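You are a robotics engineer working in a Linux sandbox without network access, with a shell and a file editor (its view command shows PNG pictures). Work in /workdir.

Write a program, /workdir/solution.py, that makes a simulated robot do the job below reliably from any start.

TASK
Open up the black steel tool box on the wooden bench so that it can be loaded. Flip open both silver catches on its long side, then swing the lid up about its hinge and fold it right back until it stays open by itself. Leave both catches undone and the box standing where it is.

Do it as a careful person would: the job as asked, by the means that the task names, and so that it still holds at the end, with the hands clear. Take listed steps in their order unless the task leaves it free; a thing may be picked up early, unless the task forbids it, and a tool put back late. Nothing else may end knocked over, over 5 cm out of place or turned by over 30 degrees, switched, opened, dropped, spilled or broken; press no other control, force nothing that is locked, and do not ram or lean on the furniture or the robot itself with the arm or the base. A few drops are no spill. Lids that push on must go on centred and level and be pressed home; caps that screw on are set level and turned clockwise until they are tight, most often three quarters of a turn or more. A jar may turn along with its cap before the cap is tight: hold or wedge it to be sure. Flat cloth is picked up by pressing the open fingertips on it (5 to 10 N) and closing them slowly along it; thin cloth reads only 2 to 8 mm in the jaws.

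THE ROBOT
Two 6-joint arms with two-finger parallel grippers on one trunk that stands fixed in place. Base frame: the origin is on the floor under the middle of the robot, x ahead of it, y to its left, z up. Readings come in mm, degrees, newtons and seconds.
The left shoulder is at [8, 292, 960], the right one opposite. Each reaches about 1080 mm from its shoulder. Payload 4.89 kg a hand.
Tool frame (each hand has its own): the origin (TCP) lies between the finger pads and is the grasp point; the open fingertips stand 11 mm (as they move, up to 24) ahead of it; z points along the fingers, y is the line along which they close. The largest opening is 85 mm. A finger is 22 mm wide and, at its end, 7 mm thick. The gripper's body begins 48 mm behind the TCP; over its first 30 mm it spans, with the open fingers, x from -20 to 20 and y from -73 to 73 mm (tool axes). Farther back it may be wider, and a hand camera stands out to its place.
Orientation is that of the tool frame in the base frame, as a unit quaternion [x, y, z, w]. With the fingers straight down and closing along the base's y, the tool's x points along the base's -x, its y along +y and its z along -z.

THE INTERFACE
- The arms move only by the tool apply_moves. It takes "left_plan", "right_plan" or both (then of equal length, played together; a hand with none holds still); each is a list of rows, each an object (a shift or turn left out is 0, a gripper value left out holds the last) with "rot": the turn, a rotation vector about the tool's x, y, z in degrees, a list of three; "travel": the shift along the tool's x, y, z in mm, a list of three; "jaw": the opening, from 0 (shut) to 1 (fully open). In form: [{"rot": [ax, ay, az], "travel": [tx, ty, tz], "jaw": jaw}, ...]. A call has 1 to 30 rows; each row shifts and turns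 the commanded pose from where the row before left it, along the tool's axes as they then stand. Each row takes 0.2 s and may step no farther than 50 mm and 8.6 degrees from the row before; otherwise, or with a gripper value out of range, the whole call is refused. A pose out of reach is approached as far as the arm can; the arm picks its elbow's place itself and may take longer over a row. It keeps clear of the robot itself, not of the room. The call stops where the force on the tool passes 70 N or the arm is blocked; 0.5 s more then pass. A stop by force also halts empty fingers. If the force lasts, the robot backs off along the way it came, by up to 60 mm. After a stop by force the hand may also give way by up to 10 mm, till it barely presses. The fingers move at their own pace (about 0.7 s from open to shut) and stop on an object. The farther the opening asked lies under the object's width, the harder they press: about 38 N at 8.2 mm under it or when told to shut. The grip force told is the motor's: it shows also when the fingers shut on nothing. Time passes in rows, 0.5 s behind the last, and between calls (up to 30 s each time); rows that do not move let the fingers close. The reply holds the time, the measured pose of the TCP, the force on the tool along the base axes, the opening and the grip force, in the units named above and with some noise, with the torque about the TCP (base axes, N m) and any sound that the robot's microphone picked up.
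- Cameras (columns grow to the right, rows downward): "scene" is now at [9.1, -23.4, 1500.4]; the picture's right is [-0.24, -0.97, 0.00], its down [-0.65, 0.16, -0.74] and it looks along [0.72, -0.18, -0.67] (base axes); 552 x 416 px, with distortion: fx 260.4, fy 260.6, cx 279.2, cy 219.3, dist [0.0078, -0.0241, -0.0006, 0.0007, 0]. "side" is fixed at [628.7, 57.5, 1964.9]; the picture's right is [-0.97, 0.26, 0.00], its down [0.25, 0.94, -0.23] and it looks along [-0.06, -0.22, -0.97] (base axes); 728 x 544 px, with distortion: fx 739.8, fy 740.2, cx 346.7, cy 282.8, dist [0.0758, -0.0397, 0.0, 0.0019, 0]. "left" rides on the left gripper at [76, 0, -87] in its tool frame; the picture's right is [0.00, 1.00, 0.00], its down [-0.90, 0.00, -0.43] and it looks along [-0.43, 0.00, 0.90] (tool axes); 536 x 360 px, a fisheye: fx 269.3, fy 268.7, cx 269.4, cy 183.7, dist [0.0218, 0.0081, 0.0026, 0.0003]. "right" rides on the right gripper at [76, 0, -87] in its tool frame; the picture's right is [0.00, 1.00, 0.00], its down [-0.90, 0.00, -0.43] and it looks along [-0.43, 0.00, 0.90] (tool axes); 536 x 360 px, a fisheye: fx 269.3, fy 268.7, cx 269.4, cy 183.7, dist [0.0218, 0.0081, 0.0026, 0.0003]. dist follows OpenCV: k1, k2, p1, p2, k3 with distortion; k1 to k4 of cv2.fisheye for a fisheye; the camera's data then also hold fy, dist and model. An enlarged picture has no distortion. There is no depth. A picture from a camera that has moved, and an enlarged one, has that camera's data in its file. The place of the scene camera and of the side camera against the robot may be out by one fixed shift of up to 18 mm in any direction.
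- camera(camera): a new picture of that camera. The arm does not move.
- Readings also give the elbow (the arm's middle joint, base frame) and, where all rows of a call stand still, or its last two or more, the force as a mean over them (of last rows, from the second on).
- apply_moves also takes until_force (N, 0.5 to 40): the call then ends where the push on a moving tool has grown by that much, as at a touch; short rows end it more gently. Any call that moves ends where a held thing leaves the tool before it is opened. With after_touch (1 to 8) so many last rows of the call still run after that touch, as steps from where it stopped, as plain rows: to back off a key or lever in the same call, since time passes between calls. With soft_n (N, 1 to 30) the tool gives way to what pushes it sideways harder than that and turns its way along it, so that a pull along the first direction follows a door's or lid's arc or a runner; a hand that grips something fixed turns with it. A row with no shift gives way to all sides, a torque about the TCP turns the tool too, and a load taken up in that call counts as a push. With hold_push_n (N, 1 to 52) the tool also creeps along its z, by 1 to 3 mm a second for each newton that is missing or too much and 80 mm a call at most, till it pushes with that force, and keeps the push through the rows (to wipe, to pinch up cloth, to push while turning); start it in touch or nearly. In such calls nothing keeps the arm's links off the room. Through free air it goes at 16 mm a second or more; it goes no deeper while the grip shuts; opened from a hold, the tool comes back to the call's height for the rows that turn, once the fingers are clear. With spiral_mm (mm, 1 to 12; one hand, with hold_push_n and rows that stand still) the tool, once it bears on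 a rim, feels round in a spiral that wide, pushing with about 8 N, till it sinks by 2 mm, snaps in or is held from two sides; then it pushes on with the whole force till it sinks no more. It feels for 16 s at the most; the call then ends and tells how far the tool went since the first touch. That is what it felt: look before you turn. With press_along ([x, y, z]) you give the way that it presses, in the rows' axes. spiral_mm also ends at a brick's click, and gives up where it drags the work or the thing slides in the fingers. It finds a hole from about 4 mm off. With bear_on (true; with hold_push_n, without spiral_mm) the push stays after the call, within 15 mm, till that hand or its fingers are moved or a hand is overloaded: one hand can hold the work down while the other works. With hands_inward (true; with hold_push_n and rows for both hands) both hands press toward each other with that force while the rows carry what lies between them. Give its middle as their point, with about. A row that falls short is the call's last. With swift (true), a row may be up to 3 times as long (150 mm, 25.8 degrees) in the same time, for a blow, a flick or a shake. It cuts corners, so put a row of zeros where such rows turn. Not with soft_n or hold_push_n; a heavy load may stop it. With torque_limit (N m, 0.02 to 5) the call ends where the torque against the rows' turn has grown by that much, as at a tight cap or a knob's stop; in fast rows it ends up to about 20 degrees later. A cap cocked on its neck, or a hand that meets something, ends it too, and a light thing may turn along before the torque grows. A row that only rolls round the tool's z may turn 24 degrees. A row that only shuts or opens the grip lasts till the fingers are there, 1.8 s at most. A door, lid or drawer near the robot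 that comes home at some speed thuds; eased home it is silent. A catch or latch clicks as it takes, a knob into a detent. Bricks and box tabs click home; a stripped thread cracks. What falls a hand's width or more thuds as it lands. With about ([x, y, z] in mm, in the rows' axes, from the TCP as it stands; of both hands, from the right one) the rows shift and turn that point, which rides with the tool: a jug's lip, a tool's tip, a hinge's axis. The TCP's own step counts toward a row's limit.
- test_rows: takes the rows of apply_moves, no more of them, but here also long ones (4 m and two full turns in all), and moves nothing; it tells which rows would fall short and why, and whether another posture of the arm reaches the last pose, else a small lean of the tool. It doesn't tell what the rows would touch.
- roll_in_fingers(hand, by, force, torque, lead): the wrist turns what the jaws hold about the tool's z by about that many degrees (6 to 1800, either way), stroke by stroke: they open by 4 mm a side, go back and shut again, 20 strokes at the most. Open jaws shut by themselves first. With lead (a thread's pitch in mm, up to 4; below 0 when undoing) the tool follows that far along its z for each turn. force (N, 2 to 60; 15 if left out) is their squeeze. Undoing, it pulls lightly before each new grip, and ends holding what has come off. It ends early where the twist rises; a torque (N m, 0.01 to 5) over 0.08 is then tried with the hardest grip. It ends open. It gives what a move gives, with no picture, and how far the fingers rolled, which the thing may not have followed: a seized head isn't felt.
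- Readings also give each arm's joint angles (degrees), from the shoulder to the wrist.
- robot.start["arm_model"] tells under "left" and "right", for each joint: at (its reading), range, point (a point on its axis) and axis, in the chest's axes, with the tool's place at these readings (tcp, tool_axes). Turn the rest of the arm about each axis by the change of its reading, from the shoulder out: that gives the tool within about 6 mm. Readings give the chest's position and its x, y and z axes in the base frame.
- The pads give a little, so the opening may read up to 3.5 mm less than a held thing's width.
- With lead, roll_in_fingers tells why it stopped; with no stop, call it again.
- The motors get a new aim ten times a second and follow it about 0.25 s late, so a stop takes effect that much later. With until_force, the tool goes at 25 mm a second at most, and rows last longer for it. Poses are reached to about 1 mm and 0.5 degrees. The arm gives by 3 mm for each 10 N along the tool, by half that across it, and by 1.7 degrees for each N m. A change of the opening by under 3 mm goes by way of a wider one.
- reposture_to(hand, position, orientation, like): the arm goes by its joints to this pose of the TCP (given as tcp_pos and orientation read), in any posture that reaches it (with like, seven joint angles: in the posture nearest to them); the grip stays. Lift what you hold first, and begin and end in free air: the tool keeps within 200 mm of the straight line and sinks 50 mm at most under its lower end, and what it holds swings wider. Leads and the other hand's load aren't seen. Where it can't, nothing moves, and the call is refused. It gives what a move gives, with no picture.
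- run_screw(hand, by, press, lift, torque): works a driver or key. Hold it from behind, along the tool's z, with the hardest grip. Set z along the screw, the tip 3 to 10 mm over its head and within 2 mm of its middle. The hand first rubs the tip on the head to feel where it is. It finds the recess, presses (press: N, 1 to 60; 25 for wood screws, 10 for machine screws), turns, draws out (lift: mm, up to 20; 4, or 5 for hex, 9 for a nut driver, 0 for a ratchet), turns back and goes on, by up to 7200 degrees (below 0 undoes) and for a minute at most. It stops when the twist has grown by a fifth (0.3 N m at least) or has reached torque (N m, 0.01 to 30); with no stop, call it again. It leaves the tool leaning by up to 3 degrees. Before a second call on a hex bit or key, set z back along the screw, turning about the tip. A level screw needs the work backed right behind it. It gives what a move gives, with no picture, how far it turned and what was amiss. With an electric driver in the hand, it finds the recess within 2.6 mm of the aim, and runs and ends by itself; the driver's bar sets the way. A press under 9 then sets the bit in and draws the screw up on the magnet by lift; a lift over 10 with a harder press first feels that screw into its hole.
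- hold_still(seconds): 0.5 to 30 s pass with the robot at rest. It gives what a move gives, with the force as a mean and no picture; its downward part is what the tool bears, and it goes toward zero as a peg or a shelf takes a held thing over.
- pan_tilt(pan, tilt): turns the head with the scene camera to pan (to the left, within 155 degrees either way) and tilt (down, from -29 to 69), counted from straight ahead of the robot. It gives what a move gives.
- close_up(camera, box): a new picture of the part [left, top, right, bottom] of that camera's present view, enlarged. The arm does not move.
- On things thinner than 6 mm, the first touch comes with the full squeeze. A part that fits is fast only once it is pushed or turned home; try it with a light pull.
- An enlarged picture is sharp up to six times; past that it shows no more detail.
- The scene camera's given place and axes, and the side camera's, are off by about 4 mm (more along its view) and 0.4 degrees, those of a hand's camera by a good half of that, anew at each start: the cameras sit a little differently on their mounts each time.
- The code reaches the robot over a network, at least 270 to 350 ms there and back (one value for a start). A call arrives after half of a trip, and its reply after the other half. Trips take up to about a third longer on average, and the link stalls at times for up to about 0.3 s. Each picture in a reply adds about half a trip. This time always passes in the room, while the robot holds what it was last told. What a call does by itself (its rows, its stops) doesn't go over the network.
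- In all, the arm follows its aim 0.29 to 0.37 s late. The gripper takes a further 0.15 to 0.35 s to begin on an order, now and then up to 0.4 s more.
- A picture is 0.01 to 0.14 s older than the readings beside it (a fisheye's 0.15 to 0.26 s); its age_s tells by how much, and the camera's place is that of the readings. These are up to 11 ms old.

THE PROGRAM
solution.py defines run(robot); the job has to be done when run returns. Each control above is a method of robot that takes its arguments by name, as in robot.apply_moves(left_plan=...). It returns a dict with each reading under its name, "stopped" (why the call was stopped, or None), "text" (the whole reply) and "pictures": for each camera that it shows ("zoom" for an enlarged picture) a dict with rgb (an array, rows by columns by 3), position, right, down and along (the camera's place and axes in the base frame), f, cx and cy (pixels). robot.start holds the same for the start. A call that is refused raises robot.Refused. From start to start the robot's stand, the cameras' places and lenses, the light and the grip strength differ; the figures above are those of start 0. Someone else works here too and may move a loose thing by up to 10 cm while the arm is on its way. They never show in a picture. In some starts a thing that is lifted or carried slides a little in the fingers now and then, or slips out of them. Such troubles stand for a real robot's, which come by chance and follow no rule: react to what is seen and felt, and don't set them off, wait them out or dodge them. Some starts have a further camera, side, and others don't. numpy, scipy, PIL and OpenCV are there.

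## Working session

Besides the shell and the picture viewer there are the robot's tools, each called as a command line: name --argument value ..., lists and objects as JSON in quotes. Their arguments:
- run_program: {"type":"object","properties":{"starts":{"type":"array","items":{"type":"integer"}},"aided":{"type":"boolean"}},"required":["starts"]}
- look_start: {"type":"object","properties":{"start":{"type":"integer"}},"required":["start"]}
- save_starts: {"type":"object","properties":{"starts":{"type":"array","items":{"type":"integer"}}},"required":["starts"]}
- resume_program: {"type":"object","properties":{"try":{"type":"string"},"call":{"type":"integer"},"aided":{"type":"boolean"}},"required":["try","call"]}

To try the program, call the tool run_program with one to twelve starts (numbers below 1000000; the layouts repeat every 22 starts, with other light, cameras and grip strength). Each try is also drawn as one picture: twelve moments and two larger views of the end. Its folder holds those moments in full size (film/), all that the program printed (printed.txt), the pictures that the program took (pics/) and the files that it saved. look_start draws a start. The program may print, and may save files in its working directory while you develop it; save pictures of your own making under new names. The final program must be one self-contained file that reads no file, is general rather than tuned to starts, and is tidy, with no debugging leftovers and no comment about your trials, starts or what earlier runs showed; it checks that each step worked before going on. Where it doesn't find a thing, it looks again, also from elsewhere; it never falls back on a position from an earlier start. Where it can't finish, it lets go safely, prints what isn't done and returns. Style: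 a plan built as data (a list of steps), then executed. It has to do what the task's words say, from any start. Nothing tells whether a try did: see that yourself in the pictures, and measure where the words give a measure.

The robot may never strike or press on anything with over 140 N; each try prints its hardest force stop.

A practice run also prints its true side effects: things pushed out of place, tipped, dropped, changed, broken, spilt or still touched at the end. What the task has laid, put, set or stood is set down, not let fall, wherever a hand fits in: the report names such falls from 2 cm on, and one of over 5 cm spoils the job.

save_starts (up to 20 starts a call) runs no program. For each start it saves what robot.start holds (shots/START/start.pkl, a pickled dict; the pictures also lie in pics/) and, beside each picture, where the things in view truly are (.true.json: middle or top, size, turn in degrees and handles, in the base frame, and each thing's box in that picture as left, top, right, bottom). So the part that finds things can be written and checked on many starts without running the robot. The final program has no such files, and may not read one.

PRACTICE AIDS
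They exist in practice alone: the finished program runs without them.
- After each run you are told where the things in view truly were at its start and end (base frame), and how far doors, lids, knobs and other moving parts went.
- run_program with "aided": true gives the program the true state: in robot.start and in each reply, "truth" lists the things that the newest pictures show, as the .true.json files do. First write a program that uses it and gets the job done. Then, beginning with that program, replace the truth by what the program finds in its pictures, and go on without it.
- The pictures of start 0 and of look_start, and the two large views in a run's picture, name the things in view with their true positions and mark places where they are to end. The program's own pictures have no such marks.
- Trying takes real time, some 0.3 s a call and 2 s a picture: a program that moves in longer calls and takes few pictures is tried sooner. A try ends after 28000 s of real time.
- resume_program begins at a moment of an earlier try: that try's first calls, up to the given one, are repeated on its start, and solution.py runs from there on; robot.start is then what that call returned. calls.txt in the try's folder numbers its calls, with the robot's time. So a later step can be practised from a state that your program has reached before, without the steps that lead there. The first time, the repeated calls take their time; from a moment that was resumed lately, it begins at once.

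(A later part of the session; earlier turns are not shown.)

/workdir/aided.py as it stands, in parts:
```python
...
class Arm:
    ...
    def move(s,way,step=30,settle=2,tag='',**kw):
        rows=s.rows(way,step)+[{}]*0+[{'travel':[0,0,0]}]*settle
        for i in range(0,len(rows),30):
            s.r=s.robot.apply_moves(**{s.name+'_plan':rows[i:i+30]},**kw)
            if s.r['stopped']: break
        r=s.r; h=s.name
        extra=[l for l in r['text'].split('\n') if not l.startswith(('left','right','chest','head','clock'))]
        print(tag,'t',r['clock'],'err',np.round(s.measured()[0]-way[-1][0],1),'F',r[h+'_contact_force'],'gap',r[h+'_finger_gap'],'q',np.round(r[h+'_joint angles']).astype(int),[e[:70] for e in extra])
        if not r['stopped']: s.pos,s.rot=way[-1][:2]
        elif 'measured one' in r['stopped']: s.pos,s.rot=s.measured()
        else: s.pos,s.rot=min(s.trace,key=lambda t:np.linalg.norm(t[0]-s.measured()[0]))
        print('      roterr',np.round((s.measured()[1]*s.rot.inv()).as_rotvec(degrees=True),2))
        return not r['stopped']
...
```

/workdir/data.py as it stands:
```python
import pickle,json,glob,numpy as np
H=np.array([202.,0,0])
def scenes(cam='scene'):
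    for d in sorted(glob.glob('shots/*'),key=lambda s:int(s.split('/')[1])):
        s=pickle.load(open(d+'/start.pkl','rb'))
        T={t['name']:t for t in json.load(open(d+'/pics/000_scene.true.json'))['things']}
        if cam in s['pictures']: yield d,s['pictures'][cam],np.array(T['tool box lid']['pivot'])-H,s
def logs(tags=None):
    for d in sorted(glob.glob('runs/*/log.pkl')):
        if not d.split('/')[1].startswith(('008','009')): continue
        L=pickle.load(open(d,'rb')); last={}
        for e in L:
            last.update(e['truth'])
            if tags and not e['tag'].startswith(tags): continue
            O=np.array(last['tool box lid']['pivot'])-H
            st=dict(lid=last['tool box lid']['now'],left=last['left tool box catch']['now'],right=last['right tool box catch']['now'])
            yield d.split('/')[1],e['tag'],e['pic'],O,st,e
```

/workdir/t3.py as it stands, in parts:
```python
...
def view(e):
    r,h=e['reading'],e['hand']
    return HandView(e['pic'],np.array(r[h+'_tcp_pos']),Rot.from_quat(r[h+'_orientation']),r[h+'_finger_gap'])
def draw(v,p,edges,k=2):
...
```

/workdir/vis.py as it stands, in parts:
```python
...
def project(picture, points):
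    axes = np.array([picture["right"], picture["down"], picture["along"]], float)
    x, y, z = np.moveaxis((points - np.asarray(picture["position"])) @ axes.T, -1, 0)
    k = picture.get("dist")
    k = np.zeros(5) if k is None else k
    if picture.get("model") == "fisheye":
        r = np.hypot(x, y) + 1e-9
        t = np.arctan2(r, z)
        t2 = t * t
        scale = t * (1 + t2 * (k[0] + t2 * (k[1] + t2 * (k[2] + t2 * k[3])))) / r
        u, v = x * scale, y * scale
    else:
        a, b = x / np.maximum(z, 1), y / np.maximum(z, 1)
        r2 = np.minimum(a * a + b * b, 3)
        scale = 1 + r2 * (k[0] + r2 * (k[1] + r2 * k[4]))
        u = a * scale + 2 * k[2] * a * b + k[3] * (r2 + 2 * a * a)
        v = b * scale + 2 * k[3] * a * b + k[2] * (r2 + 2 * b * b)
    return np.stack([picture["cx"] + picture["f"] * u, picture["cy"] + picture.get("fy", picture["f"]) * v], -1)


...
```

View /workdir/v/a.png

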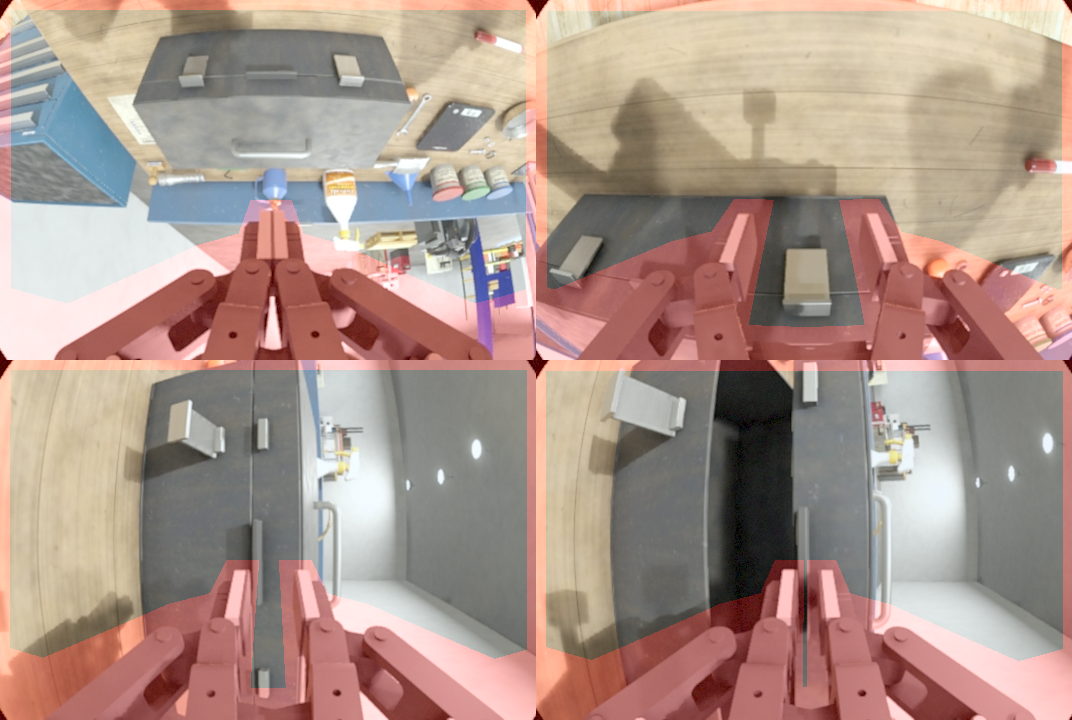

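```bash
cd /workdir && grep -h "^gap" runs/00[89]*/printed.txt | awk '{printf $2" "}'; echo; cat > solution.py <<'EOF'
"""Open the tool box: flip both catches open, then fold the lid right back.

Lengths are in mm and angles in degrees. The box's frame has its origin in the middle of the seam
between lid and case, on the side with the catches; x points into the box, y to the left and z up.
A pose of the box is (x, y, z, yaw) in the base frame. A waypoint is (TCP, orientation, jaw gap).
"""
import itertools
from collections import namedtuple

import cv2
import numpy as np
from scipy.spatial.transform import Rotation

X, Y, Z = np.eye(3)
LEFT, RIGHT = 1, -1

# The tool box, in its own frame.
DEPTH, HALF_WIDTH, BOTTOM, TOP = 200.0, 200.0, -123.0, 43.0
HINGE = np.array([202.0, 0.0, 0.0])
LIP_RADIUS, LIP_UNDERSIDE, LIP_TOP = 214.0, 5.5, 8.5
CATCH_Y, CATCH_HALF_WIDTH, CATCH_TRAVEL = 110.0, 16.0, 100.0
CATCH_PIVOT = np.array([-4.0, 0.0, -31.0])
CATCH_GRIP = np.array([-5.5, 0.0, 37.0])  # from the pivot, with the catch shut
CATCH_UNDONE, LID_SHUT, LID_BACK = 80, 8, 98

# The gripper.
FULL_GAP, FINGER_HALF_WIDTH, FINGER_THICKNESS = 85.0, 11.0, 7.0
ASTRIDE_GAP, PINCH_GAP = 52.0, 28.5  # on either side of a catch, and pinching it lightly
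FEEL_GAP, CAGE_GAP, WIDE_GAP = 22.0, 9.0, 28.0  # above and below the lid's lip
LIP_TILT, LIP_SLANT = 76.0, 25.0  # the tilt keeps the forearm off the bench
TOUCH_LEAD = 0.8  # how far a fingertip seems to be past the face that it touches

# Where to look: a range of poses for the box, and places in its frame for the hand with its camera.
WORKSPACE = (680, 0, 970, 0), (330, 550, 180, 35)
HEAD_POSES = [(0, 40), (30, 40), (-30, 40), (0, 55), (0, 25)]
LOOKOUTS = np.array([(-146, 0, 272), (-146, 0, 272), (-190, 0, 320), (-160, 70, 300), (-160, -70, 300)], float)


class Setback(Exception):
    """A step can't go on as planned."""


# ---------------------------------------------------------------- geometry

def pitch(angle):
    return Rotation.from_euler("y", angle, degrees=True)


def yaw(angle):
    return Rotation.from_euler("z", angle, degrees=True)


def tilted(angle):
    """The tool's orientation with the fingers swung forward from straight down."""
    return pitch(180 - angle)


def tip_reach(gap):
    """How far the fingertips stand ahead of the TCP at this gap."""
    return np.sqrt(57.1 ** 2 - (gap / 2 - 4.9) ** 2) - 32.9


def to_base(pose, points):
    """Points of the box's frame in the base frame, for one pose or for an array of poses."""
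    pose = np.asarray(pose, float)
    x0, y0, z0, angle = pose if pose.ndim == 1 else pose.T[..., None]
    x, y, z = np.asarray(points, float).T
    c, s = np.cos(np.radians(angle)), np.sin(np.radians(angle))
    return np.stack([x0 + c * x - s * y, y0 + s * x + c * y, z0 + z], -1)


def to_box(pose, points):
    return yaw(-pose[3]).apply(np.asarray(points, float) - pose[:3])


def shifted(waypoint, shift):
    return (waypoint[0] + shift, *waypoint[1:])


def at_catch(side, angle, gap):
    """The fingertips on either side of the head of a catch that stands at this angle."""
    turn = tilted(10 + angle / 2)
    head = CATCH_PIVOT + side * CATCH_Y * Y + pitch(-angle).apply(CATCH_GRIP)
    return head - turn.apply([-2.5, 0, 21.5]), turn, gap


def at_lip(hand, angle, lean, gap, depth, behind=False):
    """One finger below the lip and one above it, with the lid at this angle.

    The fingers lean by `lean` against the lid's front and reach `depth` past the lip's edge.
    The lower finger bears the lip, or the upper one if the lid is held from `behind`.
    """
    frame = tilted(lean - angle)
    ahead, up = frame.apply(Z), frame.apply(-X)

    def on_lid(radius, height):
        return HINGE + pitch(angle).apply([-radius, hand * 15, height])

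    if behind:
        tips = on_lid(LIP_RADIUS, LIP_TOP) + depth * ahead - gap / 2 * up
    elif lean < 90:
        tips = on_lid(LIP_RADIUS, LIP_UNDERSIDE) + depth * ahead + gap / 2 * up
    else:
        tips = on_lid(LIP_RADIUS - depth, LIP_UNDERSIDE) + gap / 2 * up
    slant = np.radians(LIP_SLANT)
    lead = tip_reach(gap) * np.cos(slant) + FINGER_HALF_WIDTH * np.sin(slant)
    return tips - lead * ahead, frame * yaw(-hand * 90) * pitch(LIP_SLANT), gap


def raising_way(hand, angles):
    """The lower finger carries the lid up to just past its point of balance."""
    return [at_lip(hand, a, np.interp(a, [0, 25, 50, 83], [LIP_TILT, 90, 90, 100]), CAGE_GAP,
                   np.interp(a, [50, 65], [7, 9.5])) for a in angles]


def resting_way(hand):
    """The upper finger takes the lid over and lets it down against its stop."""
    stages = [(85, 101, 15), (85.5, 102, 21), (86, 103, WIDE_GAP), (86.5, 104, WIDE_GAP)]
    stages += [(a, np.interp(a, [87, 106], [104, 140]), WIDE_GAP) for a in range(87, 107)]
    return [at_lip(hand, angle, lean, gap, 8.5, behind=True) for angle, lean, gap in stages]


# ---------------------------------------------------------------- vision

def project(picture, points):
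    """The pixels at which points of the base frame appear."""
    axes = np.array([picture["right"], picture["down"], picture["along"]], float)
    x, y, z = np.moveaxis((points - np.asarray(picture["position"])) @ axes.T, -1, 0)
    k = np.zeros(5) if picture.get("dist") is None else picture["dist"]
    if picture.get("model") == "fisheye":
        r = np.hypot(x, y) + 1e-9
        t = np.arctan2(r, z)
        scale = t * np.polyval([k[3], k[2], k[1], k[0], 1], t * t) / r
        u, v = x * scale, y * scale
    else:
        a, b = x / np.maximum(z, 1), y / np.maximum(z, 1)
        r2 = np.minimum(a * a + b * b, 3)
        scale = np.polyval([k[4], k[1], k[0], 1], r2)
        u = a * scale + 2 * k[2] * a * b + k[3] * (r2 + 2 * a * a)
        v = b * scale + 2 * k[3] * a * b + k[2] * (r2 + 2 * b * b)
    return np.stack([picture["cx"] + picture["f"] * u, picture["cy"] + picture.get("fy", picture["f"]) * v], -1)


def sample(image, pixels, outside=0.0):
    pixels = np.clip(pixels, -1e4, 1e4).astype(np.float32)
    return cv2.remap(image, pixels[..., 0], pixels[..., 1], cv2.INTER_LINEAR, borderValue=(outside,) * 3)


def steel_map(rgb):
    """From 0 to 1, how much each pixel looks like black steel: colourless and not bright."""
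    smooth = cv2.GaussianBlur(rgb.astype(np.float32), (0, 0), 1.0) + 10
    warmth, light = np.log(smooth[..., 0] / smooth[..., 2]), smooth.mean(2)
    greyish = warmth[np.abs(warmth - 0.08) < 0.28]
    cast = np.median(greyish) if greyish.size else 0.0
    dark = np.clip(5 * (1.1 - light / np.percentile(light, 85)), 0, 1)
    return (np.exp(-((warmth - cast) / 0.25) ** 2) * dark).astype(np.float32)


def outline(margin):
    """Points that lie by this margin outside the shut box's outline, seen from the front and above."""
    out, back = 0.7 * max(margin, 0), 1.4 * min(margin, 0)
    points = []
    for y in np.linspace(-0.85, 0.85, 6) * HALF_WIDTH:
        points += [(-out, y, BOTTOM - out - back), (DEPTH + out + back, y, TOP + out)]
    for y in (HALF_WIDTH + margin, -HALF_WIDTH - margin):
        points += [(x, y, TOP) for x in np.linspace(0.15, 0.8, 3) * DEPTH]
        points += [(0, y, z) for z in np.linspace(0.75 * BOTTOM, 0.5 * TOP, 3)]
    return points


def search_box(picture, centre, spread):
    """The rough pose at which the box's outline has steel inside and none outside, with its score."""
    steel = steel_map(picture["rgb"])
    inside, outside = outline(-7) + outline(-25) + outline(-60), outline(7) + outline(25)
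    low, high = np.subtract(centre, spread), np.add(centre, spread)
    random = np.random.default_rng(0)
    poses = random.uniform(low, high, (20000, 4))
    for jitter in (30, 20, 14, 10, 7, 5, 3, 0):
        scores = (sample(steel, project(picture, to_base(poses, inside))).mean(1)
                  - sample(steel, project(picture, to_base(poses, outside)), 0.5).mean(1))
        best = poses[np.argsort(-scores)[:40]]
        variants = np.repeat(best, 50, 0) + jitter * random.normal(0, [1, 1, 1, 0.2], (2000, 4))
        poses = np.clip(np.vstack([best, variants]), low, high)
    return best[0], scores.max()


def block_edges(eye, low, high, pivot=HINGE, angle=0.0, creases=False):
    """The outline of a block turned about y at the pivot; with creases, all edges that the eye sees."""
    turn, bounds = pitch(angle), np.array([low, high], float)
    eye = turn.inv().apply(eye - pivot) + pivot
    facing = np.array([eye < bounds[0], eye > bounds[1]], int)
    edges = []
    for axis, i, j in itertools.product(range(3), (0, 1), (0, 1)):
        a, b = (axis + 1) % 3, (axis + 2) % 3
        faces_seen = facing[i, a] + facing[j, b]
        if faces_seen == 1 or (creases and faces_seen == 2):
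            ends = bounds.copy()
            ends[:, a], ends[:, b] = bounds[i, a], bounds[j, b]
            edges.append(turn.apply(ends - pivot) + pivot)
    return edges


def case_edges(eye, shut):
    return block_edges(eye, (0, -HALF_WIDTH, BOTTOM), (DEPTH, HALF_WIDTH, TOP if shut else 0), creases=True)


def lid_edges(eye, angle):
    return block_edges(eye, (0, -HALF_WIDTH, 0), (DEPTH, HALF_WIDTH, TOP), HINGE, angle)


def catch_edges(eye, side, angle):
    low, high = side * CATCH_Y - CATCH_HALF_WIDTH, side * CATCH_Y + CATCH_HALF_WIDTH
    plate = block_edges(eye, (-11, low, -35), (-8, high, 16.5), CATCH_PIVOT, -angle)
    head = block_edges(eye, (-19, low, 16.5), (-1.5, high, 19.5), CATCH_PIVOT, -angle)
    return plate + head


Sighting = namedtuple("Sighting", "pose catches lid")


class HandView:
    """A picture from a hand's camera, to be matched with the edges of the box."""

    def __init__(self, picture, tcp, turn, gap):
        self.picture, self.tcp, self.turn, self.gap = picture, tcp, turn, gap
        rgb = picture["rgb"].astype(np.float32)
        self.image = cv2.GaussianBlur(rgb * (100 / max(float(np.percentile(rgb, 70)), 1)), (0, 0), 0.7)

    def eye(self, pose):
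        return to_box(pose, self.picture["position"])

    def pixels(self, pose, points):
        return project(self.picture, to_base(pose, points))

    def visible(self, pose, points):
        """Which points lie within the picture and not behind the gripper."""
        eye = self.turn.inv().apply(self.picture["position"] - self.tcp)
        rays = self.turn.inv().apply(to_base(pose, points) - self.tcp) - eye
        part = (FINGER_HALF_WIDTH + 1 - eye[0]) / np.minimum(rays[:, 0], -1e-6)
        y, z = np.abs(eye[1] + part * rays[:, 1]), eye[2] + part * rays[:, 2]
        fingers = (y > 0.36 * self.gap - 3) & (z < np.interp(y - self.gap / 2, [10, 13, 28, 70], [28, 0, -8, -48]))
        pixels, size = self.pixels(pose, points), np.array(self.image.shape[1::-1])
        return np.all((pixels > 10) & (pixels < size - 10), axis=1) & ~((fingers | (z < -44)) & (part < 1.2))

    def probe(self, pose, edges, reach):
        """Points along the edges, their normals in the picture, and the contrast at steps along those."""
        points, directions = [], []
        for a, b in edges:
            length = np.linalg.norm(b - a)
            count = min(int(length / 4), 30)
            points += [a + (b - a) * (i + 0.5) / count for i in range(count)]
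            directions += [(b - a) / length] * count
        seen = self.visible(pose, points)
        if seen.sum() < 8:
            return None
        points, directions = np.array(points)[seen], np.array(directions)[seen]
        pixels = self.pixels(pose, points)
        tangents = self.pixels(pose, points + directions) - pixels
        normals = tangents[:, ::-1] * (1, -1) / (np.linalg.norm(tangents, axis=1, keepdims=True) + 1e-9)
        steps = np.arange(-reach - 1, reach + 1.01, 0.25)
        profiles = sample(self.image, pixels[:, None] + steps[:, None] * normals[:, None])
        return points, normals, steps[4:-4], np.linalg.norm(profiles[:, 8:] - profiles[:, :-8], axis=2)

    def fit(self, pose, edges, free=4):
        """Fit the first `free` values of the pose. Gives the pose and the share of the edges found."""
        pose, moves = np.array(pose, float), np.eye(4)[:free]
        for reach in (12, 9, 6, 4, 3, 2.5, 2.5):
            probed = self.probe(pose, edges, reach)
            if probed is None:
                return pose, 0.0
            points, normals, steps, contrast = probed
            offsets = steps[np.argmax(contrast * (1 - 0.3 * (steps / reach) ** 2), axis=1)]
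            strengths, pixels = contrast.max(1), self.pixels(pose, points)
            slopes = np.stack([((self.pixels(pose + 0.1 * move, points) - pixels) * normals).sum(1) / 0.1
                               for move in moves], 1)
            change = np.zeros(free)
            for _ in range(6):
                misses = (offsets - slopes @ change) / (reach / 4)
                weighted = slopes.T * np.minimum(strengths / 30, 1) / (1 + misses ** 2) ** 2
                change = np.linalg.solve(weighted @ slopes + 0.05 * np.eye(free), weighted @ offsets)
            pose += change @ moves
        return pose, np.mean((np.abs(offsets - slopes @ change) < 1.5) & (strengths > 10))

    def support(self, pose, edges):
        """From 0 to 1, how clearly the picture shows these edges right where they should be."""
        probed = self.probe(pose, edges, 0.75)
        return 0.0 if probed is None else np.tanh(probed[3].max(1) / 30).mean()

    def brightness(self, pose, points):
        points = np.array(points, float)
        points = points[self.visible(pose, points)]
        return np.median(sample(self.image, self.pixels(pose, points)[None])) if len(points) else np.nan

    def read_box(self, guess):
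        """The box's pose and the angles of its catches and lid, or None if they aren't seen clearly."""
        starts = guess, search_box(self.picture, guess, (150, 150, 60, 30))[0]
        fits = [self.fit(start, case_edges(self.eye(start), shut)) for start in starts for shut in (True, False)]
        pose, share = max(fits, key=lambda fit: fit[1])
        eye = self.eye(pose)
        lid = max((self.support(pose, lid_edges(eye, a)), a) for a in range(0, 112, 3))
        catches = {side: max((self.support(pose, catch_edges(eye, side, a)), a) for a in range(0, 101, 5))
                   for side in (LEFT, RIGHT)}
        if share < 0.7 or min(lid, *catches.values())[0] < 0.45:
            return None
        return Sighting(pose, {side: angle for side, (_, angle) in catches.items()}, lid[1])


# ---------------------------------------------------------------- motion

class Arm:
    """One arm. It keeps track of its commanded pose, since the rows of a call are relative to that."""

    def __init__(self, robot, name):
        self.robot, self.name, self.reading = robot, name, robot.start
        self.tcp, self.turn = self.measured()
        self.passed = 0

    def measured(self):
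        return (np.array(self.reading[self.name + "_tcp_pos"], float),
                Rotation.from_quat(self.reading[self.name + "_orientation"]))

    def gap(self):
        return self.reading[self.name + "_finger_gap"]

    def send(self, rows, **options):
        self.reading = self.robot.apply_moves(**{self.name + "_plan": rows}, **options)
        return self.reading["stopped"]

    def set_gap(self, gap):
        self.send([{"jaw": gap / FULL_GAP}])

    def move(self, way, step=30, settle=2, **options):
        """Go through the waypoints. Gives False if stopped; `passed` counts the waypoints reached."""
        rows, trace = [], []
        tcp, turn = self.tcp, self.turn
        for index, (target, target_turn, gap) in enumerate(way):
            shift, swing = target - tcp, (turn.inv() * target_turn).as_rotvec(degrees=True)
            count = int(np.ceil(max(np.linalg.norm(shift) / step, np.linalg.norm(swing) / 7, 1e-6)))
            for _ in range(count):
                rows.append({"travel": turn.inv().apply(shift / count).tolist(),
                             "rot": (swing / count).tolist(), "jaw": gap / FULL_GAP})
                trace.append([(tcp + part * shift / count,
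                               turn * Rotation.from_rotvec(part * swing / count, degrees=True), index)
                              for part in np.linspace(0, 1, 11)])
                tcp, turn, _ = trace[-1][-1]
        rows += [{"travel": [0, 0, 0]}] * settle
        trace += [[(tcp, turn, len(way))]] * settle
        for first in range(0, len(rows), 30):
            stopped = self.send(rows[first:first + 30], **options)
            if stopped:
                here = self.measured()[0]
                self.tcp, self.turn, self.passed = min(itertools.chain(*trace[first:first + 30]),
                                                       key=lambda point: np.linalg.norm(point[0] - here))
                if "measured one" in stopped:
                    self.tcp, self.turn = self.measured()
                return False
            self.tcp, self.turn, _ = trace[first:first + 30][-1][-1]
        self.passed = len(way)
        if np.linalg.norm(self.measured()[0] - self.tcp) > 8:
            self.tcp, self.turn = self.measured()
            return False
        return True

    def fingertips(self):
        """The corners of both fingertips in the base frame, the upper finger last."""
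        tcp, turn = self.measured()
        half, ahead = self.gap() / 2, tip_reach(self.gap())
        fingers = [tcp + turn.apply([(x, side * y, ahead) for x in (-FINGER_HALF_WIDTH, FINGER_HALF_WIDTH)
                                     for y in (half, half + FINGER_THICKNESS)]) for side in (1, -1)]
        return sorted(fingers, key=lambda corners: corners[:, 2].mean())

    def look(self):
        picture = self.robot.camera(camera=self.name)["pictures"][self.name]
        return HandView(picture, *self.measured(), self.gap())


class Job:
    """What is known about the box, and the moves of the working hand in the box's frame."""

    def __init__(self, robot):
        self.robot = robot
        self.arms = {LEFT: Arm(robot, "left"), RIGHT: Arm(robot, "right")}
        self.hand = self.pose = self.seen = None
        self.way_out = []
        self.room_pictures = self.look_around()

    @property
    def arm(self):
        return self.arms[self.hand]

    def park(self, hand):
        if not self.arms[hand].move([(np.array([370.0, hand * 380, 1320]), tilted(0), FULL_GAP)], step=45):
            raise Setback("a hand didn't get out of the way")

    def look_around(self):
        """Pictures of the bench from ever other sides, each taken only when it is asked for."""
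        pictures = self.robot.start["pictures"]
        yield pictures["scene"]
        for hand in self.arms:
            self.park(hand)
        for pan, tilt in HEAD_POSES:
            self.robot.pan_tilt(pan=pan, tilt=tilt)
            yield self.robot.camera(camera="scene")["pictures"]["scene"]
        if "side" in pictures:
            yield self.robot.camera(camera="side")["pictures"]["side"]

    def here(self, gap):
        return to_box(self.pose, self.arm.tcp), yaw(-self.pose[3]) * self.arm.turn, gap

    def move(self, way, **options):
        return self.arm.move([(to_base(self.pose, tcp), yaw(self.pose[3]) * turn, gap) for tcp, turn, gap in way],
                             **options)

    def go(self, way, **options):
        if not self.move(way, **options):
            raise Setback("the hand was stopped on its way")

    def survey(self):
        """Look at the whole box from above, and again from elsewhere if it isn't seen clearly."""
        self.seen = None
        for lookout in LOOKOUTS:
            self.go([(lookout, tilted(40), 0)], settle=3)
            sighting = self.arm.look().read_box(self.pose)
            if sighting:
                off_centre = np.linalg.norm(sighting.pose[:3] - self.pose[:3])
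                self.pose, self.seen = sighting.pose, sighting
                if off_centre < 40:
                    return
        raise Setback("the box isn't seen clearly")

    def approach(self, target, offset):
        """Come down in front of the target and make sure that the box is still in its place."""
        hover = shifted(target, offset)
        above = shifted(hover, (-30, 0, 70))
        self.go([above], settle=0)
        self.way_out = [above]
        self.go([hover], step=5, until_force=6)
        view = self.arm.look()
        eye = view.eye(self.pose)
        edges = case_edges(eye, shut=True)
        for side, angle in self.seen.catches.items():
            edges += catch_edges(eye, side, angle)
        pose, share = view.fit(self.pose, edges, free=2)
        if share < 0.5 or np.linalg.norm(pose - self.pose) > 12:
            raise Setback("the box isn't where it was")
        self.pose = pose
        self.way_out = [hover, above]

    def touch(self, shift, gap):
        """Creep along the shift until a finger touches. Gives the fingertips' corners in the box's frame."""
        if self.move([shifted(self.here(gap), shift)], step=1, settle=0, until_force=2.5):
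            raise Setback("the fingers felt nothing where the box should be")
        return [to_box(self.pose, corners) for corners in self.arm.fingertips()]

    def feel_front(self, waypoint):
        """Correct the pose by touching the box's front, from a waypoint that is 10 mm short of it."""
        self.go([waypoint], step=5, settle=1, until_force=4)
        front = np.max(self.touch(22 * X, waypoint[2]), axis=(0, 1))[0] - TOUCH_LEAD
        self.pose[:3] = to_base(self.pose, front * X)

    def withdraw(self):
        """Let go and leave the box by the way that the last action has left for it."""
        way, self.way_out = self.way_out, []
        if way:
            if abs(way[0][2] - self.arm.gap()) > 3:
                self.arm.set_gap(way[0][2])
            self.go(way, step=15, settle=0)


# ---------------------------------------------------------------- actions and their checks

def find_box(job):
    for picture in job.room_pictures:
        pose, score = search_box(picture, *WORKSPACE)
        if score > 0.55:
            job.pose, job.hand = pose, LEFT if pose[1] > 0 else RIGHT
            job.park(-job.hand)
            return
    raise Setback("no tool box is in sight")


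def flip_catch(job, side):
    """Pinch the head of the catch and swing it down about its pivot."""
    angle = job.seen.catches[side] if job.seen.catches[side] > 10 else 0
    astride = at_catch(side, 0, ASTRIDE_GAP)
    job.approach(astride, (-75, 0, 10))
    job.feel_front(shifted(astride, -9 * X))
    job.go([shifted(astride, -X), shifted(at_catch(side, angle, ASTRIDE_GAP), -X)], step=5)
    job.arm.set_gap(PINCH_GAP)
    if job.arm.gap() < PINCH_GAP + 1.5:
        raise Setback("the catch isn't between the fingers")
    arc = [at_catch(side, a, PINCH_GAP) for a in np.arange(angle + 5, CATCH_TRAVEL + 1, 5)]
    job.move(arc, step=6, until_force=14)
    job.way_out.insert(0, shifted(job.here(ASTRIDE_GAP), (-35, 0, 30)))


def hook_lip(job):
    """Feel for the lid's front and the top of its lip, then take the lip loosely between the fingers."""
    astride = shifted(at_lip(job.hand, 0, LIP_TILT, FEEL_GAP, 0), -10 * Z)
    job.approach(astride, (-70, 0, 30))
    job.go([shifted(astride, -25 * X)], step=5, settle=0, until_force=4)
    job.way_out.insert(0, shifted(astride, -25 * X))
    job.feel_front(shifted(astride, -5 * X))
    job.go([shifted(job.here(FEEL_GAP), -3 * X)])
    job.pose[2] += job.touch(-18 * Z, FEEL_GAP)[1][:, 2].min() - TOUCH_LEAD - LIP_TOP
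    job.go([shifted(job.here(FEEL_GAP), 5 * Z)], settle=0)
    cage = shifted(raising_way(job.hand, [0])[0], -2 * Z)
    job.go([cage], settle=3)
    job.way_out = [cage, shifted(cage, -25 * X)] + job.way_out[1:]


def raise_lid(job, angles, **options):
    """Carry the lid up. The way out lowers it again along the same arc."""
    way = raising_way(job.hand, angles)
    arrived = job.move(way, **options)
    job.way_out = way[:job.arm.passed][::-1] + job.way_out
    if not arrived:
        raise Setback("the lid doesn't give")


def lid_is_ajar(job):
    """Whether the dark inside of the box shows where the front of the shut lid would be."""
    view, across = job.arm.look(), np.linspace(-160, 160, 33)
    opening = view.brightness(job.pose, [(0, y, z) for y in across for z in (15, 25, 35)])
    case = view.brightness(job.pose, [(0, y, z) for y in across for z in (-20, -50, -80)])
    return opening < 0.6 * case


def fold_lid(job):
    """Lift the lid by its lip, swing it over its hinge and ease it down against its stop."""
    if job.seen.lid > LID_SHUT:
        raise Setback("the lid stands half open")
    hook_lip(job)
    raise_lid(job, range(2, 17, 2), step=10, until_force=7)
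    if not lid_is_ajar(job):
        raise Setback("the lid didn't come up with the fingers")
    raise_lid(job, np.linspace(18, 83, 28), step=12, until_force=15)
    job.move(resting_way(job.hand), step=8)
    clear = shifted(job.here(WIDE_GAP), -60 * tilted(34).apply(Z))
    job.way_out = [clear, (np.array([-50.0, 0, 300]), clear[1], 0)]


def box_found(job):
    return job.seen is not None


def catch_undone(job, side):
    return box_found(job) and job.seen.catches[side] >= CATCH_UNDONE


def lid_folded_back(job):
    return box_found(job) and job.seen.lid >= LID_BACK


# ---------------------------------------------------------------- the plan

Step = namedtuple("Step", "goal action check arguments tries")

PLAN = [
    Step("find the tool box", find_box, box_found, (), 5),
    Step("flip open the left catch", flip_catch, catch_undone, (LEFT,), 4),
    Step("flip open the right catch", flip_catch, catch_undone, (RIGHT,), 4),
    Step("fold the lid right back", fold_lid, lid_folded_back, (), 4),
]


def attempt(job, step, action, *arguments):
    try:
        action(*arguments)
    except (Setback, job.robot.Refused) as trouble:
        print(f"Trying to {step.goal}: {trouble}.")


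def carry_out(job, step):
    """Act, let go and look at the result, until the step's check holds or its tries are used up."""
    for _ in range(step.tries):
        if step.check(job, *step.arguments):
            break
        if box_found(job) or step.action is find_box:
            attempt(job, step, step.action, job, *step.arguments)
        if job.pose is not None:
            attempt(job, step, job.withdraw)
            attempt(job, step, job.survey)
    return step.check(job, *step.arguments)


def run(robot):
    job = Job(robot)
    for step in PLAN:
        if not carry_out(job, step):
            break
    undone = [step.goal for step in PLAN if not step.check(job, *step.arguments)]
    print("Not done: " + "; ".join(undone) + "." if undone else "Both catches are undone and the lid stands open.")
EOF
cat > t6.py <<'EOF'
from data import *; from solution import *; import time,sys
np.set_printoptions(suppress=True,precision=1,linewidth=200)
def view(e):
    r,h=e['reading'],e['hand']
    return HandView(e['pic'],np.array(r[h+'_tcp_pos']),Rotation.from_quat(r[h+'_orientation']),r[h+'_finger_gap'])
if __name__=='__main__':
  for d,t,c,O,st,e in logs(('survey','hover','liphover','lifted','lipnear','final')):
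    v=view(e)
    if t=='survey':
        s=v.read_box(np.r_[O+[12,-8,10],2]); p0=s.pose; print(d,p0-[*O,0],s[1:]); continue
    if t=='final':
        s=v.read_box(np.r_[O,p0[3]]); eye=v.eye(s.pose)
        m=[[round(float(max(v.support(s.pose,catch_edges(eye,k,a)) for a in A)),2) for A in (range(0,71,5),range(80,101,5))] for k in (1,-1)]
        print('   final',s.pose-[*O,0],s[1:],[round(x) for x in st.values()],m,[round(float(max(v.support(s.pose,lid_edges(eye,a)) for a in A)),2) for A in (range(0,91,3),range(99,112,3))]); continue
    if t in('lifted','lipnear'):
        across=np.linspace(-160,160,33); P=np.r_[O,0]
        print('   ',t,round(v.brightness(P,[(0,y,z) for y in across for z in (15,25,35)])/v.brightness(P,[(0,y,z) for y in across for z in (-20,-50,-80)]),2),end=''); continue
    eye=v.eye(p0); E=case_edges(eye,True)+catch_edges(eye,1,st['left'])+catch_edges(eye,-1,st['right'])
    p,sh=v.fit(p0,E,2); print('   ',t,(p-[*O,0])[:2],round(sh,2),end='')
EOF
python3 t6.py
```

```text
32.1 32.0 32.1 32.3 32.1 32.3 32.0 32.0 32.0 32.0 31.9 32.1 31.9 32.1 31.9 31.9 31.8 32.0 32.0 32.0 32.1 31.9 32.2 32.0 31.8 32.3 32.1 32.1 
008_start0 [ 1.3 -1.8  1.8  0.5] ({1: 0, -1: 0}, 0)
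    hover1 [0.3 0.9] 0.78    hover-1 [-0.1  0.9] 0.73    liphover [-1.5 -3. ] 0.77    lipnear 1.1    lifted 0.05   final [ 1.7 -2.1 -2.2  0.5] ({1: 95, -1: 100}, 105) [105, 98, 100] [[0.69, 0.84], [0.37, 0.68]] [0.59, 0.89]
008_start1 [ 0.1 -5.4  1.3  0.2] ({1: 0, -1: 0}, 0)
    hover-1 [-0.6 -3.8] 0.81    hover1 [ 0.3 -3.7] 0.79    liphover [ 1.2 -1.3] 0.58    lipnear 1.13    lifted 0.06   final [ 0.7 -6.2 -2.   0.5] ({1: 85, -1: 100}, 108) [105, 88, 100] [[0.77, 0.83], [0.41, 0.81]] [0.56, 0.86]
009_start10 [ 0.9 -4.2  1.  -0.2] ({1: 0, -1: 0}, 0)
    hover-1 [ 0.2 -2.9] 0.81    hover1 [-0.4 -2.8] 0.79    liphover [ 3.  -0.7] 0.52    lipnear 1.11    lifted 0.06   final [ 1.7 -5.  -3.1 -0.1] ({1: 95, -1: 95}, 108) [105, 94, 96] [[0.74, 0.9], [0.42, 0.73]] [0.6, 0.86]
009_start11 [-3.6 -2.6 -1.1  0.1] ({1: 0, -1: 0}, 0)
    hover-1 [-2.8 -0.2] 0.76    hover1 [-2.3 -0.6] 0.71    liphover [-0.9 -3.7] 0.55    lipnear 1.11    lifted 0.07   final [-2.5 -3.3 -5.3  0.4] ({1: 95, -1: 95}, 108) [105, 96, 96] [[0.74, 0.9], [0.36, 0.68]] [0.51, 0.79]
009_start13 [ 3.1  0.3 -2.4 -0. ] ({1: 5, -1: 0}, 0)
    hover-1 [1.5 0.7] 0.83    hover1 [1.4 0.5] 0.77    liphover [ 3.4 -0.7] 0.74    lipnear 1.1    lifted 0.05   final [ 3.9  0.2 -6.2  0.1] ({1: 95, -1: 90}, 108) [105, 94, 93] [[0.76, 0.88], [0.4, 0.6]] [0.57, 0.83]
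009_start2 [ 3.8 -1.7  0.7  0.3] ({1: 0, -1: 0}, 0)
    hover1 [1.8 0.5] 0.78    hover-1 [0.5 0.3] 0.76    liphover [ 2.9 -0.7] 0.83    lipnear 1.12    lifted 0.07   final [ 4.8 -3.2 -3.7  0.5] ({1: 95, -1: 95}, 108) [105, 96, 96] [[0.76, 0.82], [0.34, 0.7]] [0.56, 0.83]
009_start23 [ 0.2 -1.2  2.3  0.1] ({1: 0, -1: 0}, 0)
    hover-1 [1.4 0.4] 0.81    hover1 [2. 0.] 0.84    liphover [-3.5  3.6] 0.76    lipnear 1.08    lifted 0.06   final [ 1.1 -1.9 -1.4  0.4] ({1: 95, -1: 95}, 108) [105, 96, 98] [[0.71, 0.83], [0.36, 0.65]] [0.53, 0.81]
009_start3 [ 1.   1.6 -1.5  0.1] ({1: 0, -1: 0}, 0)
    hover1 [-0.7  1.1] 0.86    hover-1 [-0.2  1.2] 0.68    liphover [4.6 4.6] 0.55    lipnear 1.13    lifted 0.05   final [ 1.8  0.7 -5.9  0.3] ({1: 95, -1: 90}, 108) [105, 94, 93] [[0.76, 0.87], [0.37, 0.62]] [0.56, 0.84]
009_start4 [-0.1  0.4  0.8 -0. ] ({1: 0, -1: 0}, 0)
    hover-1 [-0.4  0.7] 0.82    hover1 [-0.6  0.4] 0.83    liphover [-5.   1.2] 0.82    lipnear 1.11    lifted 0.05   final [-0.6  0.3 -2.7 -0. ] ({1: 95, -1: 90}, 108) [105, 92, 93] [[0.73, 0.9], [0.39, 0.62]] [0.58, 0.85]
009_start5 [-2.  -1.   1.3  0.2] ({1: 0, -1: 0}, 0)
    hover1 [-1.8  0.1] 0.81    hover-1 [-1.7  0.8] 0.71    liphover [-2.8  1.7] 0.83    lipnear 1.1    lifted 0.07   final [-1.6 -1.5 -2.2  0.4] ({1: 95, -1: 95}, 108) [105, 95, 96] [[0.74, 0.85], [0.39, 0.69]] [0.63, 0.89]
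009_start6 [ 0.5 -0.1 -0.1 -0.1] ({1: 0, -1: 0}, 0)
    hover1 [0.2 0.1] 0.78    hover-1 [0.5 0.3] 0.75    liphover [2.  2.1] 0.76    lipnear 1.13    lifted 0.07   final [ 1.3 -0.6 -3.7  0.2] ({1: 95, -1: 90}, 108) [105, 95, 95] [[0.71, 0.86], [0.35, 0.61]] [0.6, 0.87]
009_start7 [-5.5 -1.1  0.7 -0.1] ({1: 0, -1: 0}, 0)
    hover-1 [-1.8 -1.3] 0.72    hover1 [-2.3 -0.9] 0.67    liphover [-4.5 -1.1] 0.79    lipnear 1.1    lifted 0.05   final [-5.  -1.4 -3.4  0.1] ({1: 95, -1: 95}, 108) [105, 95, 96] [[0.73, 0.9], [0.45, 0.78]] [0.54, 0.84]
009_start8 [ 2.5 -0.7 -0.9 -0.1] ({1: 0, -1: 0}, 0)
    hover-1 [ 1.1 -1.2] 0.78    hover1 [ 1.  -1.4] 0.79    liphover [ 2.6 -0.3] 0.72    lipnear 1.11    lifted 0.06   final [ 3.5 -1.4 -5.2  0.2] ({1: 95, -1: 95}, 108) [105, 94, 96] [[0.76, 0.88], [0.4, 0.62]] [0.55, 0.82]
009_start9 [-3.6 -1.2  1.2  0.3] ({1: 0, -1: 0}, 0)
    hover-1 [-2.4  0. ] 0.8    hover1 [-1.4 -0.2] 0.79    liphover [-5.  -0.7] 0.88    lipnear 1.1    lifted 0.07   final [-2.8 -2.1 -2.9  0.5] ({1: 100, -1: 95}, 108) [105, 97, 96] [[0.68, 0.87], [0.4, 0.72]] [0.57, 0.88]
```

```bash
cd /workdir && cat > t7.py <<'EOF'
from t6 import *
rng=np.random.default_rng(1); good=[]; bad=[]; surv=[]
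for d,t,c,O,st,e in logs(('survey','hover','liphover')):
    v=view(e)
    if t=='survey':
        p0=v.read_box(np.r_[O+[12,-8,10],2]).pose
        for k in range(3):
            a=rng.uniform(0,6.3); g=np.r_[O+[115*np.cos(a),115*np.sin(a),rng.uniform(-30,30)],rng.uniform(-20,20)]
            s=v.read_box(g); surv.append(np.abs(s.pose-p0).max() if s else 999)
        continue
    def f(p0):
        eye=v.eye(p0); E=case_edges(eye,True)+catch_edges(eye,1,st['left'])+catch_edges(eye,-1,st['right'])
        return v.fit(p0,E,3)
    p,sh=f(p0); good.append((t,*(p-[*O,0])[:3],sh,np.linalg.norm(p-p0)))
    for k in range(12):
        a=rng.uniform(0,6.3); r=rng.uniform(15,100); q=p0+[r*np.cos(a),r*np.sin(a),0,rng.uniform(-8,8)*(k%2)]
        p,sh=f(q); tgt=np.array([0,0 if t=='liphover' else 110*int(t[5:]),0.])
        bad.append((r,sh,np.linalg.norm(p-q),*(to_base(p,tgt)-O-tgt)))
for t in ('hover1','hover-1','liphover'):
    G=np.array([g[1:] for g in good if g[0]==t]); print(t,'min',G.min(0).round(2).tolist(),'max',G.max(0).round(2).tolist())
B=np.array(bad); acc=(B[:,1]>=0.5)&(B[:,2]<=16); print(len(B),'accepted',acc.sum()); print(B[acc].round(2)); print('survey from far guess',np.round(surv,1))
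# false positives: paint the box over with bench colour
sc=[]
for d,c,O,s in scenes():
    P=np.array(list(itertools.product((-20,210),(-210,210),(-130,75))),float)+O
    hull=cv2.convexHull(project(c,P).astype(np.int32)); c=dict(c); im=c['rgb'].copy()
    q=project(c,O+np.array([-120,150,-123.])).astype(int); cv2.fillConvexPoly(im,hull,[int(x) for x in im[q[1],q[0]]]); c['rgb']=im
    p,s_=search_box(c,*WORKSPACE); sc.append(s_)
print('no box:',np.round(np.sort(sc),2).tolist())
EOF
python3 t7.py
```

```text
hover1 min [-4.15, -3.69, -3.31, 0.73, 0.85] max [1.72, 1.09, 3.59, 0.83, 3.33]
hover-1 min [-3.31, -3.73, -2.34, 0.7, 0.39] max [2.27, 1.16, 3.53, 0.87, 3.7]
liphover min [-6.39, -2.47, -0.24, 0.67, 2.02] max [1.94, 3.78, 4.71, 0.87, 7.49]
504 accepted 41
[[ 15.6   0.5  12.2   6.8   1.9   0.1]
 [ 80.3   0.5   5.5  -1.4  81.3   1.4]
 [ 20.3   0.6   5.2   6.5 -18.5   1.8]
 [ 61.2   0.5  11.8 -42.4  45.2   6.4]
 [ 36.9   0.5  14.8  19.9  13.7  -1. ]
 [ 60.    0.5  14.2  -3.8 -62.2   4.7]
 [ 19.4   0.6   6.7  21.2  -2.5   2.5]
 [ 20.    0.8   9.5  -8.5   2.8   4.7]
 [ 25.8   0.5   3.3   0.9 -32.9   2.4]
 [ 88.9   0.6  13.7 -79.6 -43.5 -12. ]
 [ 62.3   0.5   6.7 -13.7 -67.9   3.6]
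 [ 93.7   0.5  15.6 -81.8 -39.6 -12. ]
 [ 42.8   0.5   2.5 -22.2  31.2  -1.5]
 [ 21.    0.6   8.3  12.   11.1  -0.2]
 [ 40.    0.5   8.3   1.5  30.9   1.8]
 [ 80.6   0.5  13.4   1.4  80.9   1.8]
 [ 24.3   0.5  11.7  12.9 -31.9  -0.5]
 [ 20.3   0.6  12.9  -2.6 -30.7   1.6]
 [ 21.6   0.6  12.7 -31.4   5.8   3.9]
 [ 69.3   0.5  15.3  11.7  72.4 -12.8]
 [ 33.2   0.5   6.3  -3.8  32.7   6.1]
 [ 54.1   0.6   9.   -3.2 -61.9  -0. ]
 [ 56.2   0.6  10.3 -36.1  54.3  -4.8]
 [ 27.9   0.5   8.5 -21.5 -18.8   4.5]
 [ 61.    0.5   8.4 -61.2 -34.3   7.1]
 [ 20.4   0.7  14.5  -5.1  -6.7   2.8]
 [ 32.    0.5   7.3  -2.1  32.4   2.5]
 [ 23.6   0.6  15.6   2.9   8.2   1.5]
 [ 20.8   0.5  13.4   7.9  32.5  -1.2]
 [ 16.    0.6   6.7  -5.8 -10.8   2.2]
 [ 20.1   0.6  14.9  -0.3   1.1   2.9]
 [ 17.6   0.7  12.1 -18.7   3.1   3.7]
 [ 40.2   0.6   9.7  -6.2 -33.3   2.5]
 [ 72.5   0.5   3.6  -0.5 -75.1   1.7]
 [ 25.1   0.5   9.5   0.4 -32.7   1.4]
 [ 17.6   0.6   4.9  22.1   1.9   0.3]
 [ 34.9   0.5  13.7 -43.6  20.7   8.6]
 [ 92.3   0.5   5.8  90.8 -39.5   6.2]
 [ 73.5   0.6  13.4  -2.6 -72.9   3. ]
 [ 17.    0.8  15.1  -2.6  -0.1   2.2]
 [ 49.4   0.5  15.8  14.6 -36.2  -0.4]]
survey from far guess [0.1 0.1 0.1 0.  0.1 0.1 0.  0.1 0.1 0.1 0.  0.  0.  0.  0.  0.  0.  0.1 0.1 0.1 0.1 0.  0.1 0.1 0.  0.  0.1 0.  0.1 0.  0.1 0.1 0.1 0.1 0.  0.1 0.1 0.1 0.1 0.  0.  0. ]
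no box: [0.30000001192092896, 0.30000001192092896, 0.3100000023841858, 0.3100000023841858, 0.3100000023841858, 0.33000001311302185, 0.33000001311302185, 0.33000001311302185, 0.33000001311302185, 0.33000001311302185, 0.3400000035762787, 0.3400000035762787, 0.3400000035762787, 0.3499999940395355, 0.3499999940395355, 0.3499999940395355, 0.3499999940395355, 0.36000001430511475, 0.36000001430511475, 0.36000001430511475, 0.36000001430511475, 0.36000001430511475, 0.36000001430511475, 0.36000001430511475, 0.3700000047683716, 0.3700000047683716, 0.3799999952316284, 0.3799999952316284, 0.3799999952316284, 0.3799999952316284, 0.38999998569488525, 0.38999998569488525, 0.38999998569488525, 0.4000000059604645, 0.4000000059604645, 0.4099999964237213, 0.41999998688697815, 0.4300000071525574, 0.4300000071525574, 0.4300000071525574]
```

```bash
cd /workdir && cat > t7.py <<'EOF'
from t6 import *
np.set_printoptions(suppress=True,precision=2,linewidth=200)
rng=np.random.default_rng(1); good=[]; bad=[]; surv=[]
for d,t,c,O,st,e in logs(('survey','hover','liphover')):
    v=view(e)
    if t=='survey':
        p0=v.read_box(np.r_[O+[12,-8,10],2]).pose; continue
    def f(p0):
        eye=v.eye(p0); C=catch_edges(eye,1,st['left'])+catch_edges(eye,-1,st['right'])
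        p,sh=v.fit(p0,case_edges(eye,True)+C,3); return p,sh,v.support(p,C)
    p,sh,su=f(p0); good.append((t,*(p-[*O,0])[:3],sh,su,np.linalg.norm(p-p0)))
    for k in range(12):
        a=rng.uniform(0,6.3); r=rng.uniform(15,100); q=p0+[r*np.cos(a),r*np.sin(a),0,rng.uniform(-8,8)*(k%2)]
        p,sh,su=f(q); tgt=np.array([0,0 if t=='liphover' else 110*int(t[5:]),0.])
        bad.append((r,sh,su,np.linalg.norm(p-q),*(to_base(p,tgt)-O-tgt),t=='liphover'))
for t in ('hover1','hover-1','liphover'):
    G=np.array([g[1:] for g in good if g[0]==t]); print(t,'min',G.min(0),'max',G.max(0))
B=np.array(bad); acc=(B[:,1]>=0.55)&(B[:,3]<=14)&(B[:,2]>0.45); print(len(B),'accepted',acc.sum()); print(B[acc])
EOF
python3 t7.py
```

```text
hover1 min [-4.15 -3.69 -3.31  0.73  0.74  0.85] max [1.72 1.09 3.59 0.83 0.83 3.33]
hover-1 min [-3.31 -3.73 -2.34  0.7   0.76  0.39] max [2.27 1.16 3.53 0.87 0.9  3.7 ]
liphover min [-6.39 -2.47 -0.24  0.67  0.71  2.02] max [1.94 3.78 4.71 0.87 0.81 7.49]
504 accepted 8
[[ 15.6    0.74   0.8   12.83   1.73   1.     0.4    0.  ]
 [ 23.31   0.56   0.46  11.43  -2.41  29.34   2.88   0.  ]
 [ 16.69   0.6    0.66  10.89  -3.46  -3.78   1.54   0.  ]
 [ 15.32   0.7    0.81  10.28  -9.28  -5.55   2.67   1.  ]
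 [ 19.48   0.57   0.49  13.9    5.27  15.97  -6.91   0.  ]
 [ 17.57   0.71   0.74  12.38 -11.8    4.03   2.57   1.  ]
 [ 35.87   0.6    0.6   12.93  19.1   -4.94   0.7    1.  ]
 [ 17.58   0.63   0.62  12.02   2.45  -1.03   1.6    1.  ]]
```

```bash
cd /workdir && python3 - <<'EOF'
s=open('solution.py').read()
def rep(a,b):
    global s
    assert s.count(a)==1,(s.count(a),a); s=s.replace(a,b)
rep("""        edges = case_edges(eye, shut=True)
        for side, angle in self.seen.catches.items():
            edges += catch_edges(eye, side, angle)
        pose, share = view.fit(self.pose, edges, free=2)
        if share < 0.5 or np.linalg.norm(pose - self.pose) > 12:
            raise Setback("the box isn't where it was")
        self.pose = pose
""","""        catches = [edge for side, angle in self.sighting().catches.items() for edge in catch_edges(eye, side, angle)]
        pose, share = view.fit(self.pose, case_edges(eye, shut=True) + catches, free=3)
        if min(share, view.support(pose, catches)) < 0.55 or np.linalg.norm(pose - self.pose) > 14:
            raise Setback("the box isn't where it was")
        self.pose[:2] = pose[:2]
""")
rep("""    def here(self, gap):
""","""    def sighting(self):
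        if self.seen is None:
            raise Setback("the box isn't in sight")
        return self.seen

    def here(self, gap):
""")
rep("""    angle = job.seen.catches[side] if job.seen.catches[side] > 10 else 0
""","""    angle = job.sighting().catches[side]
    angle = angle if angle > CATCH_SHUT else 0
""")
rep("CATCH_UNDONE, LID_SHUT, LID_BACK = 80, 8, 98","CATCH_SHUT, CATCH_UNDONE, LID_SHUT, LID_BACK = 10, 80, 8, 98  # bounds on the angles seen")
rep("    if job.seen.lid > LID_SHUT:","    if job.sighting().lid > LID_SHUT:")
rep("""        if box_found(job) or step.action is find_box:
            attempt(job, step, step.action, job, *step.arguments)
""","""        attempt(job, step, step.action, job, *step.arguments)
""")
rep("self.pose, self.seen = sighting.pose, sighting","self.pose, self.seen = sighting.pose.copy(), sighting")
open('solution.py','w').write(s)
EOF
cat > mkdev.py <<'EOF'
# builds a logging variant: clean source + hooks
import sys
src=open('clean.py').read()
hook='''

_move=Job.move
def _m(self,way,**o):
    ok=_move(self,way,**o); r=self.arm.reading; h=self.arm.name
    if not ok and o.get('step')!=1: print('   STOP t',r['clock'],o,r['stopped'] and r['stopped'][:60],'passed',self.arm.passed,'of',len(way),r[h+'_contact_force'])
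    return ok
Job.move=_m
_sv=Job.survey
def _s(self):
    _sv(self); print('  seen t',self.arm.reading['clock'],self.seen.pose.round(1),self.seen[1:])
Job.survey=_s
_ff=Job.feel_front
def _f(self,w):
    _ff(self,w); print('  felt',self.pose.round(1))
Job.feel_front=_f
_la=lid_is_ajar
def lid_is_ajar(job):
    print('  lip',job.pose.round(1)); return _la(job)
'''
extra=open(sys.argv[1]).read() if len(sys.argv)>1 else ''
open('solution.py','w').write(src+hook+extra)
EOF
cp solution.py clean.py && python3 mkdev.py && python3 -c "import solution"
```

```text
(no output)
```

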